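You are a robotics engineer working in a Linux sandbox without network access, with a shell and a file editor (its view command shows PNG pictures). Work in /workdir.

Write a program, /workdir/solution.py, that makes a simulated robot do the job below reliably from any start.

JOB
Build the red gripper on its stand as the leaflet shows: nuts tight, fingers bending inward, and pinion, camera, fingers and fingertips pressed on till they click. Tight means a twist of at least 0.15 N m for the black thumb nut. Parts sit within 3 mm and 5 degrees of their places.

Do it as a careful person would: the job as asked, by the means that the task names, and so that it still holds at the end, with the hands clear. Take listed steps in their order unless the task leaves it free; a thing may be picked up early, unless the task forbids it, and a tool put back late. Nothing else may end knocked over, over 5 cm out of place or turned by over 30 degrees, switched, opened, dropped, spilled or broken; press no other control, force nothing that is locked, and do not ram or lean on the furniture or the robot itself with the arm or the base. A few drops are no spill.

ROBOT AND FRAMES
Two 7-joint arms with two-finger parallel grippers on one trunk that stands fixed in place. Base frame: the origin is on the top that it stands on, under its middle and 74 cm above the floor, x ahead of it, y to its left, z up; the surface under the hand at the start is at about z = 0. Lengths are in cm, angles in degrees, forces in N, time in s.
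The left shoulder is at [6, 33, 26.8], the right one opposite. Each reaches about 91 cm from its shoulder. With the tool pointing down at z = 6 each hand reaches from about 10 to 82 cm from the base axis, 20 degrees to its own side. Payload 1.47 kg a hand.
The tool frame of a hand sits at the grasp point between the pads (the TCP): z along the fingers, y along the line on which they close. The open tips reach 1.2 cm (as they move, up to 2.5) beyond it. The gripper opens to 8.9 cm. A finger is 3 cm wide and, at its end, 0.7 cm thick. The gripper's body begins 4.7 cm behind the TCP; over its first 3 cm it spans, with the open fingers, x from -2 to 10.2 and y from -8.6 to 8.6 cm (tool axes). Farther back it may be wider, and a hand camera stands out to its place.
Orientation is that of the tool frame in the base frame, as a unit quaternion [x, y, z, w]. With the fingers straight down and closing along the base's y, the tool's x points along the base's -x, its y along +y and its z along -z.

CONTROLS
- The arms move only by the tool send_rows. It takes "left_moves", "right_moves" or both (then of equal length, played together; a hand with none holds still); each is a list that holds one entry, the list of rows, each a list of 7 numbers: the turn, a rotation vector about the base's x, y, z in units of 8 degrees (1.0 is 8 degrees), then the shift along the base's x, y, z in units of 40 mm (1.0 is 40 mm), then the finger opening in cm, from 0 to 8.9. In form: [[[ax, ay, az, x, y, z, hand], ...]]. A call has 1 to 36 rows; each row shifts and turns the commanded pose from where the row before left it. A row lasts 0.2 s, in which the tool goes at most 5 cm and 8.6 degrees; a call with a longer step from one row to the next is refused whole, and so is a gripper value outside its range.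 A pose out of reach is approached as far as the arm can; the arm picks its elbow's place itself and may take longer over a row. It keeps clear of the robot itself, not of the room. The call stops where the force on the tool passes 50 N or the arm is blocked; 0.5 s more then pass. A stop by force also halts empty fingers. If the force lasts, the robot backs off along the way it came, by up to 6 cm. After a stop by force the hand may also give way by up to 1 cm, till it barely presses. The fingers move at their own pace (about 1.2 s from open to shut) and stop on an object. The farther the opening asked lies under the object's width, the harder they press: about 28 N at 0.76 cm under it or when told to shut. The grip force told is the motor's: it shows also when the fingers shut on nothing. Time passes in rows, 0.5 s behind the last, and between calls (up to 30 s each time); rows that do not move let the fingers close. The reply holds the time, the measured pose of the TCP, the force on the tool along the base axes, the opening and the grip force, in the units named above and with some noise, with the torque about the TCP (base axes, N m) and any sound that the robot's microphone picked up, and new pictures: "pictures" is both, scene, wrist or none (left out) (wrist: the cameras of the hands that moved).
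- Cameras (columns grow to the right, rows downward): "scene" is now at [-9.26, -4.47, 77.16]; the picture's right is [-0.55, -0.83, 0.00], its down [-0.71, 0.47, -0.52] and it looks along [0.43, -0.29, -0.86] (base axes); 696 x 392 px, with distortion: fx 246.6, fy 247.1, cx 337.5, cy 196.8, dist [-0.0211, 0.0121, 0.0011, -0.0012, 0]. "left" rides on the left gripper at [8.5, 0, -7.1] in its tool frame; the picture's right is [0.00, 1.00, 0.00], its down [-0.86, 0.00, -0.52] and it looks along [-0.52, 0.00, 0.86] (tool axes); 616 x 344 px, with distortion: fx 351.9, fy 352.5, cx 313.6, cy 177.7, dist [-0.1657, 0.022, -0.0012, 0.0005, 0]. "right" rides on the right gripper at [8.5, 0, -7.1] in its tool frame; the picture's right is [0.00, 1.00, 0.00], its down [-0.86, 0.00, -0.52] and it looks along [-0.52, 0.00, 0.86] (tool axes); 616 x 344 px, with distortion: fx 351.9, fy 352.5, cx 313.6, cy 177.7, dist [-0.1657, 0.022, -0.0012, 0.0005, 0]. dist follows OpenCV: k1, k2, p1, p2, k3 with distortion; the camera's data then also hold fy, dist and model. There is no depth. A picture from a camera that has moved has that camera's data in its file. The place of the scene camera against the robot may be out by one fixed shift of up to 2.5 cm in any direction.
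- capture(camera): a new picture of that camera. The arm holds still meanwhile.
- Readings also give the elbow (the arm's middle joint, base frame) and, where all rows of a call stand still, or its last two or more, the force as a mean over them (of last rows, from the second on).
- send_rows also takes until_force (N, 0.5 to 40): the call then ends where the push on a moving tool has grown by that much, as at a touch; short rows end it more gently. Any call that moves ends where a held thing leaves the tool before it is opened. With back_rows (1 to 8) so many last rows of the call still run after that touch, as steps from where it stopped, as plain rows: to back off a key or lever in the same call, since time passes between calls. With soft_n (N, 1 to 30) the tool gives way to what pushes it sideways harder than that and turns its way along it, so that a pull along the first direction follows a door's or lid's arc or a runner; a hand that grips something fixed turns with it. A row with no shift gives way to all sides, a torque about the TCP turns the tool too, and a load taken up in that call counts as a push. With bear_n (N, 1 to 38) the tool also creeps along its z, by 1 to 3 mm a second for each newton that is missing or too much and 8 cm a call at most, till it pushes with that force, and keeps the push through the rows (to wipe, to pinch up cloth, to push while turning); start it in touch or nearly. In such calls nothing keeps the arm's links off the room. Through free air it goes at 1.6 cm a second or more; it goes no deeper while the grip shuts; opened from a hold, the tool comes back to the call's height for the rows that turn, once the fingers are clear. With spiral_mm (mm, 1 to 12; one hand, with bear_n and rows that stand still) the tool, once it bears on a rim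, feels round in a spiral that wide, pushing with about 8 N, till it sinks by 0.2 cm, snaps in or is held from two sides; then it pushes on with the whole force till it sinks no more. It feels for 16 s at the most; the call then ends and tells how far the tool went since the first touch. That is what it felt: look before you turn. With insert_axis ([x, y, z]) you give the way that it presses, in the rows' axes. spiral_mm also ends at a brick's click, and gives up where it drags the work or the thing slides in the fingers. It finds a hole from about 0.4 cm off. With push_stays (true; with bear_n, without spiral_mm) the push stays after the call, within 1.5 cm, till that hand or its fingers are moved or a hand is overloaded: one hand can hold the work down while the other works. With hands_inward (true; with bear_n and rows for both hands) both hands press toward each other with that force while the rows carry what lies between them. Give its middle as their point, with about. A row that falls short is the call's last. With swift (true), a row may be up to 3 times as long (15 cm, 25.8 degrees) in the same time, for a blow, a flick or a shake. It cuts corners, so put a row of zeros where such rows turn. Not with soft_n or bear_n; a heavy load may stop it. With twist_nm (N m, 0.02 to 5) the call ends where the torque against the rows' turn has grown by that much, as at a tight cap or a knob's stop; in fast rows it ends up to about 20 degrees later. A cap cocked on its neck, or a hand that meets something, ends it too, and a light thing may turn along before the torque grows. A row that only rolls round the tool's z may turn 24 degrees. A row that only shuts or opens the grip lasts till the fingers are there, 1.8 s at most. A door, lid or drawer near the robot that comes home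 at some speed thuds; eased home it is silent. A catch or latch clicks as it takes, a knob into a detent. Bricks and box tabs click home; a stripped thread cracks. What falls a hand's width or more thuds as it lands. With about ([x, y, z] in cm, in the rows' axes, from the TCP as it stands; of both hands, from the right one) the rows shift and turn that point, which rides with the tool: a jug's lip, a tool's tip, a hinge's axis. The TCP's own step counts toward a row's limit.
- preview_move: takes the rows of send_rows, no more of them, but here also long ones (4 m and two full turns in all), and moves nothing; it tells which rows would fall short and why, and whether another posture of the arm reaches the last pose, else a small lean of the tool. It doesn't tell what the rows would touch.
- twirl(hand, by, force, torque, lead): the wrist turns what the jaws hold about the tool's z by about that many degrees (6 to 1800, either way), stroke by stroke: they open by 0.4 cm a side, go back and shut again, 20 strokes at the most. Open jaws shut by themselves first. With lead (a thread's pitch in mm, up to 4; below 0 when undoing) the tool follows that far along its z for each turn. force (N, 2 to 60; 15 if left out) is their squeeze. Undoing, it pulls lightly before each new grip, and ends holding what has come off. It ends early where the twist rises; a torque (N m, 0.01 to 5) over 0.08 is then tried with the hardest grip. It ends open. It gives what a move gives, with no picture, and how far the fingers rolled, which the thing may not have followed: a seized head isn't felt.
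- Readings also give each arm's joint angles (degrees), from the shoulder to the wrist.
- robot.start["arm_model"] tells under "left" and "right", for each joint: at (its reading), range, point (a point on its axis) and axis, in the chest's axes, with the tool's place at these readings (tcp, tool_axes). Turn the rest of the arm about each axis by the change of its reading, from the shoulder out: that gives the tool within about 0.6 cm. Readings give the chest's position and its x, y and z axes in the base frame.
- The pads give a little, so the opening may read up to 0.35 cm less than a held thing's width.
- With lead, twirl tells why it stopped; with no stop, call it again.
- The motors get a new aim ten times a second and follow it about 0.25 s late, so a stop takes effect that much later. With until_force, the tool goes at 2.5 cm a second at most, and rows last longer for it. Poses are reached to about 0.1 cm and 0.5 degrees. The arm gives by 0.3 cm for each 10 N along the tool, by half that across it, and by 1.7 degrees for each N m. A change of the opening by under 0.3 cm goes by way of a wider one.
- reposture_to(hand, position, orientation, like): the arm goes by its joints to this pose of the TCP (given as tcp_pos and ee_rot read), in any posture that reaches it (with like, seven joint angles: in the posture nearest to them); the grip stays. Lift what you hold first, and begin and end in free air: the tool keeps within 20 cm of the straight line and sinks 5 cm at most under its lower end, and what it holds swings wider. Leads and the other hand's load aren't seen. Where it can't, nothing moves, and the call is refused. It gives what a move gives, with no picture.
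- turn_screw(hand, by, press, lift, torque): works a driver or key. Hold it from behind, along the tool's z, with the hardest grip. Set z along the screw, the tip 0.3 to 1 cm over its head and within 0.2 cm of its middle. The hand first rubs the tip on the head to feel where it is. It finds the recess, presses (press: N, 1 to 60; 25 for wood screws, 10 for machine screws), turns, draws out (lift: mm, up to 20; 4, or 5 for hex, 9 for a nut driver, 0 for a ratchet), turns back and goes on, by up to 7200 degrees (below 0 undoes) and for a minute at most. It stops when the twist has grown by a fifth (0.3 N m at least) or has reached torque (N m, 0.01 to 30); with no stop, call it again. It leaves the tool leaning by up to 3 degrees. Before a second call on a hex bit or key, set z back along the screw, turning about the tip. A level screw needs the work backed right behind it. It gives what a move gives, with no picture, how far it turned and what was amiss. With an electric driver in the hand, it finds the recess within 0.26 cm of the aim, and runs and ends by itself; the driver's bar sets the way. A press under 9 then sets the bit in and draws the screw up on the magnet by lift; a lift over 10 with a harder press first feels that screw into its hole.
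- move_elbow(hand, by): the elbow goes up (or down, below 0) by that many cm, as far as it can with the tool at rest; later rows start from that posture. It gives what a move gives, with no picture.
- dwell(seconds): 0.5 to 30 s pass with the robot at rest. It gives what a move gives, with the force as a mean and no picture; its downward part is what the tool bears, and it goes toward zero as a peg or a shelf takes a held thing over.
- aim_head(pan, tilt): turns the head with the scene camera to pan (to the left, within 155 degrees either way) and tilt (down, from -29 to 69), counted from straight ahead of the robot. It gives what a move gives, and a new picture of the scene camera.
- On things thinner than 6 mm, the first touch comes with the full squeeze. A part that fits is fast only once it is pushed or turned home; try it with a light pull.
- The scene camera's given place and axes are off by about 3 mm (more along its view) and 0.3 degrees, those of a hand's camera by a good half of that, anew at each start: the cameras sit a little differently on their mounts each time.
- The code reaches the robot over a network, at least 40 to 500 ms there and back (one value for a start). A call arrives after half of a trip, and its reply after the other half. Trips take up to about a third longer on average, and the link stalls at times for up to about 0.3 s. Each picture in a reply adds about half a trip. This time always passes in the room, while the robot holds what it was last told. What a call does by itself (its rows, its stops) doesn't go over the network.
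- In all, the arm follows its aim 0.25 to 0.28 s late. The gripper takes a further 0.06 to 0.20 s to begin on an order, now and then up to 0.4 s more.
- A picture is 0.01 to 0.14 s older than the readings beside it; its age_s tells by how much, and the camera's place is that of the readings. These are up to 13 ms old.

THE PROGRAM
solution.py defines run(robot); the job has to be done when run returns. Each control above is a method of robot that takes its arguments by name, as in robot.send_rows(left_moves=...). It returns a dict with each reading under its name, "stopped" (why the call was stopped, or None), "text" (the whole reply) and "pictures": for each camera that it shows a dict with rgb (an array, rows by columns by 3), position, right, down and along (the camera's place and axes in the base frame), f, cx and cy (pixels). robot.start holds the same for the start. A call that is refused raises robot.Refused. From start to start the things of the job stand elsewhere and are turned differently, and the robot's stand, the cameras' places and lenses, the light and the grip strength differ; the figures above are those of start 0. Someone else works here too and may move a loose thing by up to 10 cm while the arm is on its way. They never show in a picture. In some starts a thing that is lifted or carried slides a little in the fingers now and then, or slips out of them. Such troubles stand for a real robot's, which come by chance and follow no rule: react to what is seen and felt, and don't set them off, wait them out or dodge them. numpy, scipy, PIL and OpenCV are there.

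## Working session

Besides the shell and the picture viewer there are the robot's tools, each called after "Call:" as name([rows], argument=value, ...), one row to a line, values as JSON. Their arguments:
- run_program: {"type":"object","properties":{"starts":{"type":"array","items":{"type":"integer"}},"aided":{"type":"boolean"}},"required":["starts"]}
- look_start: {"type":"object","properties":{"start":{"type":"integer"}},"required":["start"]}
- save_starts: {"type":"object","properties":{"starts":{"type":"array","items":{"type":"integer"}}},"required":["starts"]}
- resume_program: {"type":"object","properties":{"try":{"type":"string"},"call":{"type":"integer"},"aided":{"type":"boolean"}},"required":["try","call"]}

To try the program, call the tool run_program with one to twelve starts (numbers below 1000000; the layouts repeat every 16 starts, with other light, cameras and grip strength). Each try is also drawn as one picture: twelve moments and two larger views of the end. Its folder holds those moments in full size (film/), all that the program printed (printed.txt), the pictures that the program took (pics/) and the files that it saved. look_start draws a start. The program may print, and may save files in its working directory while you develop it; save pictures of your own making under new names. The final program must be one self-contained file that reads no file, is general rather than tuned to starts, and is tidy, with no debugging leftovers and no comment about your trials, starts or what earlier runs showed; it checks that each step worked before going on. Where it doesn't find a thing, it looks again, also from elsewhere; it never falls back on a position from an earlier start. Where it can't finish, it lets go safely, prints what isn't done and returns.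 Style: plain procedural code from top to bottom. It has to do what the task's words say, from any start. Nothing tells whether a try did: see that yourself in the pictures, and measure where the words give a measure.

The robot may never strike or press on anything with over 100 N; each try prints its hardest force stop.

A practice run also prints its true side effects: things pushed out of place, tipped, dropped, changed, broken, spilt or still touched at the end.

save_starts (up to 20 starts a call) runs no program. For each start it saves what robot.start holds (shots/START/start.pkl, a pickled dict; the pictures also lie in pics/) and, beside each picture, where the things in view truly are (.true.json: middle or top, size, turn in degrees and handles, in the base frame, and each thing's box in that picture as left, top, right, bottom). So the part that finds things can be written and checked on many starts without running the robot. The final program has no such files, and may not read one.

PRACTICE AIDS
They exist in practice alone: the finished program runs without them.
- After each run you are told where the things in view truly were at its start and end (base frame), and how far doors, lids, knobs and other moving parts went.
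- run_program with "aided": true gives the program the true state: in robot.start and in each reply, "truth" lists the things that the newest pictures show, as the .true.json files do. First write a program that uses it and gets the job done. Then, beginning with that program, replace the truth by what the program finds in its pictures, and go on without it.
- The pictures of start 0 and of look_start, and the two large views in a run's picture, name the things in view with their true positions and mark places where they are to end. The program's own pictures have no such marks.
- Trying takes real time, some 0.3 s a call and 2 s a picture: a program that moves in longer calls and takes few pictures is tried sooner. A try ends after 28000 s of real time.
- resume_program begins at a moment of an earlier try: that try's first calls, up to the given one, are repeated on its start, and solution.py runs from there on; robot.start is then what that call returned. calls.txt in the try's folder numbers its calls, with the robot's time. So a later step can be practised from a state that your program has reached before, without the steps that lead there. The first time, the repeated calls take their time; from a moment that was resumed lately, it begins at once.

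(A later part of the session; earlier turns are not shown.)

```bash
cd /workdir; ls; wc -l src/*.py
```

```text
dev
pics
runs
shots
solution.py
src
start0
v
   138 src/10_geom.py
    78 src/20_models.py
   125 src/30_edges.py
   168 src/40_kin.py
    93 src/45_move.py
   142 src/47_travel.py
    96 src/50_bench.py
   438 src/55_find.py
   270 src/60_grasp.py
   207 src/61_astray.py
   104 src/62_search.py
   606 src/65_work.py
    78 src/90_run.py
  2543 total
```

```bash
cd /workdir; cat src/65_work.py
```

```text
# ---------------------------------------------------------------- measuring against the stand

def built_blockers(w, skip=None):
    return [(SHAPES[thing["kind"]]["planes"], thing["pose"]) for thing in w.things if thing.get("built") and thing is not skip]


def shift_built(w, drift):
    """Moves the stand's known place, and all that is on it, to where this arm's camera has it."""
    drift = nudge(drift[:3, 3], turn_between(np.eye(4), drift))
    for thing in [thing for thing in w.things if thing.get("built") or thing.get("perched")]:
        thing["pose"] = drift @ thing["pose"]
        add_thing(w, thing)


def stack_top(w):
    return max(solid["high"][2] for thing in w.things if thing.get("built") for solid in thing["obstacles"])


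def look_from(w, stance):
    """A picture from this stance with the fingers wide open, or None if the arm can't get there."""
    hand = stance["hand"]
    if not travel(w, hand, stance["pose"], stance["angles"]):
        return None
    if w.grip[hand] < WIDE:
        set_grip(w, hand, WIDE)
    return dict(look(w, hand), stance=stance)


def stand_views(w, hand):
    """Pictures of the stand from above, with the wrist rolled to three sides."""
    grips = [dict(pose=w.stand["pose"] @ frame(0, 0, stack_top(w) + 8, yaw) @ DOWN, width=WIDE, cost=0) for yaw in range(0, 360, 30)]
    options = stances(w, hand, grips, rise=0, slack=0)
    rolls = () if not options else (-115, 0, 115) if joints(w, hand)[6] < 0 else (115, 0, -115)
    chosen = [min(options, key=lambda stance: abs(stance["angles"][6] - roll) + 10 * stance["cost"]) for roll in rolls]
    return [view for view in (look_from(w, stance) for stance in chosen) if view]


def calibrate(w, hand, views):
    """Finds how the hand's camera really sits, from its pictures of the stand."""
    place = lambda n, k: inverse(views[k]["told"] @ nudge(n[:3], n[3:6])) @ w.stand["pose"] @ frame(n[6], n[7], 0, n[8])
    numbers, support = fit([(view, STAND, built_blockers(w, w.stand)) for view in views], place, np.zeros(9),
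                           [0.1] * 3 + [0.1] * 3 + [0.5, 0.5, 0.5], (12, 8, 5, 3, 2, 1.5, 1.5))
    log("calibrate", hand, len(views), numbers, support, w.stand["pose"][:3, 3])
    if len(views) > 1 and support > 0.4:
        w.correction[hand] = nudge(numbers[:3], numbers[3:6])
        w.calibrated.add(hand)
        shift_built(w, w.stand["pose"] @ frame(numbers[6], numbers[7], 0, numbers[8]) @ inverse(w.stand["pose"]))


def sight_stand(w, view):
    """Takes the stand's place from this view; False if the view doesn't bear it out."""
    blockers, pose = built_blockers(w, w.stand), w.stand["pose"]
    if w.held:
        blockers.append((SHAPES[w.held["kind"]]["planes"], view["tool"] @ w.held["in_hand"]))
    level = frame(*pose[:2, 3], 0, yaw_of(pose))
    placed = lambda n: level @ nudge(n[:3], n[3:])
    numbers, support = fit([(view, STAND, blockers)], lambda n, k: inverse(view["pose"]) @ placed(n), np.zeros(6),
                           [0.2, 0.2, 0.02, 0.02, 0.02, 0.2], (6, 4, 2, 1.5, 1.5))
    log("  stand", placed(numbers)[:3, 3], numbers, support)
    if support > 0.35:
        shift_built(w, placed(numbers) @ inverse(pose))
    return support > 0.35


def sight_built(w, view, thing, spread, model=None):
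    """Fits a part on the stand, with this much play along and about its own axes; returns the numbers and their support."""
    blockers, pose = built_blockers(w, thing), thing["pose"]
    if w.held:
        blockers.append((SHAPES[w.held["kind"]]["planes"], view["tool"] @ w.held["in_hand"]))
    scene, place = (view, model or SHAPES[thing["kind"]], blockers), lambda n, k: inverse(view["pose"]) @ pose @ frame(*n)
    guesses = [np.array([along, 0, 0, 0.0]) for along in ((0, -0.2, 0.2, -0.4, 0.4) if thing["kind"] in SLIDING else (0,))]
    numbers, support = max((fit([scene], place, guess, spread) for guess in guesses), key=lambda pair: pair[1] - 0.2 * abs(pair[0][0]))
    log("  built", thing["kind"], numbers, support)
    return numbers, support


def sight_load(w, view, spread, guess=np.zeros(6)):
    """Fits the held part; spread tells how far it may have moved along and about the base's axes as the hand has them."""
    pose = view["tool"] @ w.held["in_hand"]
    pivot = frame(*carry(pose, w.held["point"]), np.degrees(np.arctan2(-view["tool"][0, 1], view["tool"][1, 1])))
    placed = lambda n: pivot @ nudge(n[:3], n[3:]) @ inverse(pivot) @ pose
    numbers, support = fit([(view, SHAPES[w.held["kind"]], built_blockers(w))], lambda n, k: inverse(view["pose"]) @ placed(n),
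                           guess, spread, (9, 6, 4, 3, 2, 1.5, 1.5))
    return inverse(view["tool"]) @ placed(numbers), numbers, support


def fix_load(w, view):
    """Notes exactly where the part is between the fingers, if this view shows it."""
    in_hand, numbers, support = sight_load(w, view, [0.3, 0.1, 1e-4, 1e-4, 1e-4, 1e-4 if w.held["kind"] in ROUND else 2])
    log("  load", w.held["kind"], numbers, support)
    if support > 0.28:
        w.held.update(in_hand=in_hand, fixed=True)


def load_moved(w, view, step):
    """Whether the held part has slid or turned in the fingers; if so, notes how it lies in them now."""
    if not w.held["fixed"]:
        fix_load(w, view)
    numbers, support = sight_load(w, view, [0.3, 1e-3, 1e-3, 1e-3, 1e-3, 1e-3])[1:]
    log("  load", w.held["kind"], numbers, support)
    slid = abs(numbers[0]) > 0.22 + 0.05 * step["slides"]
    if not slid and support > 0.32:
        return False
    pitches = np.arange(-48, 49, 4 if w.held["width"] > 4.5 else 12)
    fits = [sight_load(w, view, [0.3, 1e-3, 0.15, 1e-3, 5, 1e-3], np.array([along, 0, up, 0, pitch, 0]))
            for along, up, pitch in product((0, -0.5, 0.5), (0, -0.5), pitches)]
    in_hand, numbers, best = max(fits, key=lambda found: found[2] - 0.001 * abs(found[1][4]) - 0.05 * norm(found[1][:3]))
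    log("SLID", slid, numbers, best)
    if not slid and best < max(0.35, support + 0.15 + 0.05 * step["slides"]):
        return False
    w.held.update(in_hand=in_hand, slid=w.held["slid"] + 1)
    step["slides"] += 1
    return True


# ---------------------------------------------------------------- picking up and setting down

def holding(w):
    """Whether a part is still between the fingers; where one has slipped out, notes the place."""
    if w.held and opening_of(w, w.held["hand"]) < w.held["opening"] - 0.4:
        log("LOST", w.held["kind"], tool(w, w.held["hand"])[:3, 3])
        kind, start, end = w.held["kind"], w.held["origin"], tool(w, w.held["hand"])[:3, 3]
        w.hints += [(kind, place * [1, 1, 0]) for place in np.linspace(end, start, 1 + int(norm((end - start)[:2]) / 9 + 0.5))[::-1]]
        w.dropped.add(kind)
        w.missing.append(kind)
        w.held, w.looked = None, []
    return w.held is not None


def open_for(w, stance):
    opening = min(WIDE, stance["width"] + stance["slack"] + 2 * np.clip(stance["room"] - 0.25, 0, 0.6))
    if not -0.4 < w.grip[stance["hand"]] - opening < 0.1:
        set_grip(w, stance["hand"], opening)


def hover(w, stance):
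    hand = stance["hand"]
    use_arm(w, hand)
    if hand not in w.calibrated or len(w.before) < 2:
        views = stand_views(w, hand)
        w.before = views if len(w.before) < 2 else w.before
        if hand not in w.calibrated:
            calibrate(w, hand, views)
    if not step_clear(w, hand, stance["width"] + 2):
        step_out(w, hand)
    open_for(w, stance)
    return travel(w, hand, stance["top"], stance["top_angles"])


def descend(w, stance, beyond=0.0, force=5):
    """Down along the stance's way in, till it is there or touches something; returns how far short it has stopped."""
    hand, top = stance["hand"], stance["top"]
    if norm(w.aim[hand][:3, 3] - top[:3, 3]) > 0.7 or norm(turn_between(w.aim[hand], top)) > 4:
        glide(w, hand, top)
    distances = [*np.linspace(stance["rise"], 0.9, int(min(stance["rise"] * 2, 26)))[1:], 0.5, 0.25, 0.08, 0]
    distances += list(np.arange(-0.1, -beyond, -0.1))
    play(w, hand, [backed(stance["pose"], distance, stance["plumb"]) for distance in distances], until_force=force)
    log("  down", bool(w.read["stopped"]), tool(w, hand)[:3, 3] - stance["pose"][:3, 3])
    return norm((tool(w, hand) - stance["pose"])[:3, 3])


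def withdraw(w, stance):
    """Back along the stance's way in, from where the hand is."""
    hand = stance["hand"]
    left = max(1.0, norm(stance["top"][:3, 3] - w.aim[hand][:3, 3]))
    play(w, hand, [backed(w.aim[hand], share * left, stance["plumb"]) for share in eased(left, 1.6)])


def grasp(w, thing, stance, home):
    """From above the part: goes down, grips it and, unless it is home already, lifts it. False if it isn't in the hand then."""
    hand, width, kind = stance["hand"], stance["width"], thing["kind"]
    open_for(w, stance)
    if descend(w, stance) < 0.45:
        opening = w.grip[hand]
        set_grip(w, hand, max(0, width - 1.5))
        log("  grip", opening_of(w, hand), w.read[hand + "_grasp_force"], w.read[hand + "_wrist_force"])
        if -0.45 < opening_of(w, hand) - width < 0.3:
            view = look(w, hand)
            moved, point = view["tool"] @ inverse(stance["pose"]), carry(thing["pose"], stance["point"])
            gripped = frame(*carry(moved, point)[:2], 0, yaw_of(moved)) @ frame(*-point[:2]) @ thing["pose"]
            w.held = dict(kind=kind, hand=hand, width=width, opening=opening_of(w, hand), point=stance["point"], origin=point,
                          in_hand=inverse(view["tool"]) @ gripped, fixed=False, slid=0)
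            fix_load(w, view)
            forget(w, thing)
        else:
            set_grip(w, hand, opening)
    if w.held and home:
        w.held["home"] = stance
        return True
    if w.held and on_stand(w, thing):
        glide(w, hand, raised(w.aim[hand], stance["rise"]), 0.5, until_force=15)
        if not holding(w) or not w.read["stopped"]:
            return holding(w)
        set_grip(w, hand, opening)
        w.held = None
    if not w.held:
        w.shunned.append((hand, stance["top_angles"]))
        if thing.get("perched"):
            lose(w, thing)
    withdraw(w, stance)
    return holding(w)


def let_go(w, stance):
    hand = stance["hand"]
    set_grip(w, hand, w.held["opening"] + np.clip(0.45 + 2 * (stance["room"] - 0.1), 0.55, 1.1))
    w.held = None
    withdraw(w, stance)


def free_spots(w, hand):
    """Places on the bench with much room around them that are handy for this arm."""
    cells = GRID[::4, ::4].reshape(-1, 3)
    room = cv2.distanceTransform(np.uint8(w.ground < 0), cv2.DIST_L2, 5)[::4, ::4].ravel() / 2 + 2
    for height in (0.5, 9):
        room = np.minimum(room, gaps(np.c_[cells + [0, 0, height], np.zeros(len(cells))][:, None], surroundings(w), 11.0))
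    far = {side: norm(cells[:, :2] - SHOULDERS[side]) for side in OTHER}
    score = (room - 0.05 * norm(cells - w.stand["pose"][:3, 3]) - 0.3 * np.maximum(0, np.abs(far[hand] - 42) - 14)
             - 0.05 * np.maximum(0, far[OTHER[hand]] - 60) - 99 * ~on_bench(w, cells, 8))
    for _ in range(6):
        spot = cells[score.argmax()]
        if room[score.argmax()] > 0.5 * np.ptp(SHAPES[w.held["kind"]]["corners"], axis=0).max() + 1.5:
            yield spot, score.max()
        score[norm(cells - spot) < 8] = -999


def set_down(w, step):
    """Puts the held part on the bench, as upright as may be, where it is easy to take again."""
    hand, kind, in_hand = w.held["hand"], w.held["kind"], w.held["in_hand"]
    way = setting(kind, in_hand, w.held["width"]) or setting(kind, in_hand, w.held["width"], 1.5)
    if way is None:
        return False
    rest, grip = way
    places = [(frame(*spot[:2], 0, yaw) @ frame(*-middle_of(kind, rest)[:2]), score)
              for spot, score in free_spots(w, hand) for yaw in range(0, 360, 30)]
    options = stances(w, hand, [dict(pose=place @ grip, width=w.held["width"], cost=-score / 2, part=place @ rest)
                                for place, score in places], plumb=0.9)[:16:2]
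    for stance in options:
        again = plan_pick(w, step, dict(kind=kind, pose=stance["part"]))
        stance["total"] = stance["cost"] + (again["total"] if again else 99)
        if again and (again["direct"] or again["tilt"] < tilt_of(rest) - 30):
            stance["total"] -= 20
            break
    for stance in sorted(options, key=lambda stance: stance.get("total", 99))[:4]:
        log("set down", kind, stance["part"][:3, 3], tilt_of(rest), stance["angles"], stance["cost"], stance.get("total"))
        if holding(w) and travel(w, hand, stance["top"], stance["top_angles"]) and holding(w):
            if load_moved(w, look(w, hand), step):
                return set_down(w, step)
            if descend(w, stance, 0.45) < 1.2 and holding(w):
                let_go(w, stance)
                step["moves"] += 1
                add_thing(w, dict(kind=kind, pose=stance["part"], score=1.3, scores={kind: 1.3}, merit=0.9, sharpness=0))
                return True
            withdraw(w, stance)
    return False


def doubt(thing):
    thing.update(score=thing["score"] - 0.3, merit=thing["merit"] - 0.5)


def lies_home(step, thing):
    """Whether a dropped part has fallen into its own place."""
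    if not thing.get("perched") or thing["kind"] != step["kind"] or "base" not in step:
        return False
    offset = inverse(goal_of(step)) @ thing["pose"]
    return (tilt_of(offset) < 7 and norm(offset[:2, 3]) < 0.25 and offset[2, 3] < step["depth"] - 0.2
            and abs(wrap(yaw_of(offset), period_of(step["kind"]))) < 6)


def sight_perched(w, view, thing):
    """Corrects the place of a dropped part by a view from above it; False if the view doesn't bear it out."""
    sight_stand(w, view)
    pose, support = fit_standing([view], SHAPES[thing["kind"]], thing["pose"], built_blockers(w), (0.15, 0.15, 1), (5, 3, 2, 1.5))
    log("  perched", (pose - thing["pose"])[:2, 3], support)
    if support > 0.35:
        thing["pose"] = pose
        add_thing(w, thing)
    return support > 0.25


def pick_up(w, step, thing, stance):
    """Looks at the part from above it and takes it in about this stance; returns the exact one, or None if that failed."""
    hand, kind = stance["hand"], thing["kind"]
    log("fetch", kind, hand, thing["pose"][:2, 3], tilt_of(thing["pose"]), thing["score"], stance["key"], stance["angles"], stance["direct"], stance["total"], stance["room"])
    if not hover(w, stance):
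        return None
    view = look(w, hand)
    if thing.get("perched") and not sight_perched(w, view, thing):
        w.shunned.append((hand, stance["top_angles"]))
        return lose(w, thing)
    seen = [thing] if thing.get("perched") else [part for part in notice(w, view) if part["kind"] == kind and apart(part, thing) < 1.5]
    log("  seen", [(t["pose"][:2, 3], t.get("agreement"), t.get("support"), t.get("marks")) for t in seen])
    if not seen:
        doubt(thing)
        w.refuted.append(thing)
        w.shunned.append((hand, stance["top_angles"]))
        return None
    exact = plan_pick(w, step, seen[0], stance)
    if exact and exact["total"] < stance["total"] + 4 and np.abs(exact["top_angles"] - joints(w, hand)).max() < 35:
        return exact if grasp(w, seen[0], exact, exact["direct"] and lies_home(step, seen[0])) else None
    if norm(seen[0]["pose"] - thing["pose"]).max() < 0.2:
        w.shunned.append((hand, stance["top_angles"]))
    return None


def push_out(w, thing, stance):
    hand = stance["hand"]
    log("push", thing["kind"], hand, thing["pose"][:2, 3], stance["shove"], stance["pose"][:3, 2], stance["angles"], stance["room"])
    if hover(w, stance):
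        set_grip(w, hand, 0)
        if descend(w, stance) < 0.45:
            glide(w, hand, nudge(stance["shove"]) @ stance["pose"], 0.4, until_force=5)
            log("  pushed", tool(w, hand)[:3, 3] - stance["pose"][:3, 3], w.read["stopped"])
            thing["pose"] = nudge(0.93 * (tool(w, hand) - stance["pose"])[:3, 3] * [1, 1, 0]) @ thing["pose"]
            add_thing(w, thing).update(merit=0.9, sharpness=0)
        w.shunned.append((hand, stance["top_angles"]))
        withdraw(w, stance)


def make_room(w, step, thing):
    """For a part that can't be gripped where it lies: pushes it out, or puts a neighbour aside. False if neither would help."""
    things, distance = w.things, lambda other: norm(other["pose"][:2, 3] - thing["pose"][:2, 3])
    near = sorted([other for other in things if other["kind"] in PINCHES and not other.get("built") and 0 < distance(other) < 14], key=distance)
    for count in range(len(near) + 1):
        w.things = [other for other in things if all(other is not gone for gone in near[:count])]
        stance = count and plan_pick(w, step, thing) or plan_push(w, thing)
        w.things = things
        if stance and not count:
            push_out(w, thing, stance)
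            return True
        if stance:
            errand = dict(kind=near[count - 1]["kind"], costs={tier: {} for tier in range(len(TIERS))}, moves=0, slides=0)
            stance = plan_pick(w, errand, near[count - 1])
            if stance and pick_up(w, errand, near[count - 1], stance):
                set_down(w, errand)
            return stance is not None
    return False


def fetch(w, step):
    """Finds a part for this step and takes it in a grip with which it can be put in."""
    kind, tried = step["kind"], np.zeros((0, 2))
    for _ in range(50):
        if w.missing or not candidates(w, kind):
            look_for(w, w.missing.pop() if w.missing else kind)
        if w.held or step["moves"] > 12 or not candidates(w, kind):
            return False
        thing = candidates(w, kind)[0]
        if kind in w.dropped and not thing.get("inspected") and (thing.get("perched") or kind in END_MARKS or tilt_of(thing["pose"]) > 8):
            inspect(w, step, thing)
            continue
        stance, tried = plan_pick(w, step, thing), np.vstack([tried, thing["pose"][:2, 3]])
        stubborn = (norm(tried - tried[-1]) < 1.5).sum() % 4 == 0
        if (stubborn or not stance) and thing["sharpness"] > 11 and thing["score"] > 0.95 and make_room(w, step, thing):
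            continue
        if not stance:
            log("no pick", kind, thing["pose"][:2, 3])
            doubt(thing)
            continue
        stance = pick_up(w, step, thing, stance)
        if stance and (stance["direct"] or not set_down(w, step)) and holding(w):
            return True
    return False


# ---------------------------------------------------------------- putting in

def seat_for(w, step, pose):
    """The tool's pose when the held part is in its place, with the part turned as little as may be from this pose."""
    goal = goal_of(step)
    turn = yaw_of(pose) - yaw_of(goal)
    return goal @ frame(yaw=turn - wrap(turn, period_of(step["kind"]))) @ inverse(w.held["in_hand"])


def bring(w, step):
    """Carries the held part to above its place; returns the stance, or None."""
    hand, kind = w.held["hand"], step["kind"]
    yaws = range(0, 360, 15 if kind in ROUND else 180 if kind in TWO_WAY else 360)
    grips = [dict(pose=goal_of(step) @ frame(z=0.15, yaw=yaw) @ inverse(w.held["in_hand"]), width=w.held["width"]) for yaw in yaws]
    for grip in grips:
        eye = (grip["pose"] @ MOUNT)[:2, 3]
        grip["cost"] = -(w.stand["pose"][:2, 3] - grip["pose"][:2, 3]) @ (grip["pose"][:2, 3] - eye) / 150
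    rise = stack_top(w) + 2.5 - goal_of(step)[2, 3]
    for stance in (stances(w, hand, grips, rise=rise, slack=0.7) or stances(w, hand, grips, rise=rise, slack=0.3))[:4]:
        log("bring", stance["top"][:3, 3], stance["angles"], stance["cost"], stance["room"])
        if travel(w, hand, stance["top"], stance["top_angles"]):
            return stance
        if not holding(w):
            return None
    for costs in step["costs"].values() if not w.held["slid"] else ():
        costs.update({key: cost + 8 for key, cost in costs.items() if key[0] == hand})
    return None


def sight_seat(w, step, bases=()):
    """The tool's pose with the held part in its place, from one picture of both; None if the part has slid or slipped out."""
    if not holding(w):
        return None
    view = look(w, w.held["hand"])
    sight_stand(w, view)
    for base in bases:
        spread = [0.12, 0.08, 1e-4, 1e-4 if base["kind"] in ("servo", "pinion") else 0.3]
        numbers, support = sight_built(w, view, base, spread, GUIDES.get(base["kind"]))
        if support > 0.35:
            base["pose"] = base["pose"] @ frame(*numbers)
    return None if load_moved(w, view, step) else seat_for(w, step, view["tool"] @ w.held["in_hand"])


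def line_up(w, step):
    """Sets the held part just over its place; returns the tool's pose for that place, or None."""
    seat = sight_seat(w, step, [base for base in (step["base"], step.get("beside")) if base and base is not w.stand])
    if seat is None:
        return None
    hand, goal = w.held["hand"], raised(seat, step["depth"] + 0.5)
    if not jump(w, hand, goal, postures(w, hand, goal, seed=joints(w, hand))[0][0]):
        glide(w, hand, goal, 1.0, until_force=5)
    return sight_seat(w, step)


def sink(w, step, seat, height, force):
    """From this height over the seat straight down, slowly at the rim and the bottom, till the push has grown by force.

    Returns how high over the seat the part has stopped."""
    hand, heights = w.held["hand"], [height, height]
    while heights[-1] > -0.3 - force / 25 and len(heights) < 36:
        at_rim = heights[-1] > step["depth"] - 0.25
        heights.append(heights[-1] - (0.05 if at_rim and force < 3 else 0.1 if at_rim or heights[-1] < 0.9 else 0.4))
    play(w, hand, [raised(seat, height) for height in heights], until_force=force)
    log("  sink", force, tool(w, hand)[:3, 3] - seat[:3, 3], w.read[hand + "_wrist_force"], w.read[hand + "_torque"], bool(w.read["stopped"]), w.heard)
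    return tool(w, hand)[2, 3] - seat[2, 3]


def push_on(w, step, left, force):
    """Goes on down from where the part is, this high over its seat, with more force."""
    return sink(w, step, raised(tool(w, w.held["hand"]), -left), left, force)


def lower_in(w, step, seat):
    """Lowers the held part into its place, feeling for the way in; returns how high over the seat it has stopped."""
    hand, depth, kind = w.held["hand"], step["depth"], step["kind"]
    if kind == "slider":
        for aside in (0, -0.04, 0.04, 0, -0.08, 0.08, -0.12, 0.12):
            left = sink(w, step, nudge(aside * goal_of(step)[:3, 1]) @ seat, depth + 0.25, 2)
            if left < depth - 0.2 or not holding(w):
                return push_on(w, step, left, 6) if left > 0.2 and holding(w) else left
    left = sink(w, step, seat, depth + 0.4, 4)
    if left > step["slack"] and holding(w) and "snap" not in w.heard:
        reply = play(w, hand, [w.aim[hand]] * 2, bear_n=10, spiral_mm=3, insert_axis=[0, 0, -1])
        left = tool(w, hand)[2, 3] - seat[2, 3]
        log("  spiral", tool(w, hand)[:3, 3] - seat[:3, 3], w.heard, extra(reply)[0])
    if kind in CLICKING and left <= step["slack"] and holding(w) and "snap" not in w.heard:
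        left = push_on(w, step, left, 12)
    return left


def insert(w, step):
    """Lines the held part up and lowers it into its place. False if it has slid or slipped out, or won't go in."""
    for _ in range(2):
        seat = line_up(w, step)
        if seat is None:
            return False
        hand, w.heard = w.held["hand"], ""
        left = lower_in(w, step, seat)
        if left <= step["slack"] or "snap" in w.heard or not holding(w):
            return holding(w)
        if load_moved(w, look(w, hand), step):
            pose = tool(w, hand) @ w.held["in_hand"]
            return tilt_of(pose) < 4 and norm((pose - goal_of(step))[:3, 3]) < step["slack"]
        glide(w, hand, raised(w.aim[hand], step["depth"] + 2.5 - left), 1.0)
    return False


def push_home(w, step):
    """Pushes a part that has fallen into its place the rest of the way; False if it won't go."""
    hand = w.held["hand"]
    left = (tool(w, hand) - seat_for(w, step, tool(w, hand) @ w.held["in_hand"]))[2, 3]
    left = push_on(w, step, max(left, 0), 12 if step["kind"] in CLICKING else 4)
    return (left <= step["slack"] or "snap" in w.heard) and holding(w)


def on_axis(in_hand):
    """Whether a roll of the wrist would turn the held part about its own axis."""
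    return norm(in_hand[:2, 3]) < 0.18 and norm(in_hand[:2, 2]) < 0.05


def screw_on(w, hand):
    """Turns the nut till it is tight; False if the twist never rose that far."""
    for _ in range(8):
        reply = order(w, "twirl", hand=hand, by=1800, force=15, torque=NUT_TORQUE, lead=0.8)
        log("  twirl", tool(w, hand)[:3, 3], extra(reply))
        w.aim[hand], w.grip[hand], reason = tool(w, hand), opening_of(w, hand), reply["stopped"] or ""
        if "torque asked" in reason or any(float(twist) > 0.85 * NUT_TORQUE for twist in re.findall(r"([\d.]+) N m", reason)):
            return True
    return False


def astray(w, step, pose):
    """The shift along the rails by which a part at this pose lies off its place."""
    rails = w.stand["pose"][:3, 0]
    return rails * (rails @ (pose - place_of(step))[:3, 3])


def slide_home(w, step):
    """Slides the held part, with the slider that it is fixed to, along the rails to its place."""
    hand = w.held["hand"]
    off = lambda: astray(w, step, tool(w, hand) @ w.held["in_hand"])
    for _ in range(4):
        log("  astray", off(), w.read[hand + "_wrist_force"])
        if norm(off()) < 0.08:
            break
        glide(w, hand, nudge(-off()) @ w.aim[hand], 0.1, until_force=10)
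    shift, base = off() - astray(w, step, goal_of(step)), step["base"]
    while base["kind"] in SLIDING:
        base["pose"] = nudge(shift) @ base["pose"]
        base = add_thing(w, base)["base"]


def press_home(w, step, hand):
    """Presses on the top of a mounted part with the shut fingers."""
    corners = SHAPES[step["kind"]]["corners"]
    top = carry(step["pose"], corners[corners[:, 2] > corners[:, 2].max() - 0.01].mean(0))
    grips = [dict(pose=frame(*top, yaw) @ DOWN @ nudge(turn=(0, lean, 0)) @ frame(1.4 * np.sign(lean), 0, -tip_reach(0)),
                  width=0, cost=abs(lean) / 5) for yaw in range(0, 360, 30) for lean in (0, 15, -15)]
    for stance in stances(w, hand, grips, step, rise=4, slack=0)[:3]:
        set_grip(w, hand, 0)
        if travel(w, hand, stance["top"], stance["top_angles"]):
            descend(w, stance, 0.85, 20)
            log("  pressed", w.heard)
            withdraw(w, stance)
            return


def seated(w, step, hand):
    """Whether a picture shows the part in its place; notes exactly where it is."""
    view = look(w, hand)
    step.update(pose=goal_of(step), built=True)
    add_thing(w, step)
    sight_stand(w, view)
    numbers, support = sight_built(w, view, step, [0.1, 0.1, 1e-4, 1e-4 if step["kind"] in ROUND else 1])
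    if support > 0.4:
        step["pose"] = step["pose"] @ frame(*numbers)
    return support > (0.5 if step["kind"] in ("deck", "slider", "cover") else 0.25)


def take_again(w, step, stance, held):
    """Takes hold of a part on the stand again, in the grip that brought it; False if the hand can't get there."""
    hand = stance["hand"]
    shift = nudge((step["pose"] - stance["pose"] @ held["in_hand"])[:3, 3] * [1, 1, 0])
    stance.update(pose=shift @ stance["pose"], top=shift @ stance["top"])
    open_for(w, stance)
    if not travel(w, hand, stance["top"], stance["top_angles"]):
        return False
    if descend(w, stance) > 0.6:
        withdraw(w, stance)
        return False
    set_grip(w, hand, max(0, held["width"] - 1.5))
    lies = inverse(tool(w, hand)) @ step["pose"]
    w.held = dict(held, in_hand=nudge((lies - held["in_hand"])[:3, 3] * [1, 0, 1]) @ held["in_hand"])
    return True


def fasten(w, step, stance):
    """Tightens or presses home the part that the hand has put in, lets go and looks at it; False if it had to come off."""
    hand, kind, held = stance["hand"], step["kind"], w.held
    tight = kind == "nut" and screw_on(w, hand)
    if kind in SLIDING[1:] and "snap" in w.heard:
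        slide_home(w, step)
    let_go(w, stance)
    in_place = seated(w, step, hand)
    if kind in CLICKING and "snap" not in w.heard:
        press_home(w, step, hand)
        in_place = seated(w, step, hand)
    for _ in range(3):
        if kind == "fingertip" and in_place and norm(astray(w, step, step["pose"])) > 0.17 and take_again(w, step, stance, held):
            log("  again")
            slide_home(w, step)
            let_go(w, stance)
            in_place = seated(w, step, hand)
    step["fast"] = tight if kind == "nut" else "snap" in w.heard if kind in CLICKING else in_place
    log("  fastened", step["fast"], in_place)
    if step["fast"] or in_place or step["removals"] > 1 or not take_again(w, step, stance, held):
        return True
    step.update(built=False, removals=step["removals"] + 1)
    forget(w, step)
    return False


def mount(w, step):
    """Does one step of the leaflet, over again where the part slides, slips out or won't go in."""
    for _ in range(14):
        if not holding(w) and not fetch(w, step):
            return False
        slid, home = w.held["slid"], w.held.pop("home", None)
        stance = home or bring(w, step)
        if stance and (push_home(w, step) if home else insert(w, step)) and fasten(w, step, stance):
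            return True
        if stance and norm((tool(w, stance["hand"]) - stance["top"])[:2, 3]) < 2:
            withdraw(w, dict(stance, top=raised(stance["top"], 2)))
        if holding(w) and slid < w.held["slid"] < 3 and (step["kind"] != "nut" or on_axis(w.held["in_hand"])):
            continue
        if holding(w) and not set_down(w, step) and holding(w):
            return False
    return False
```

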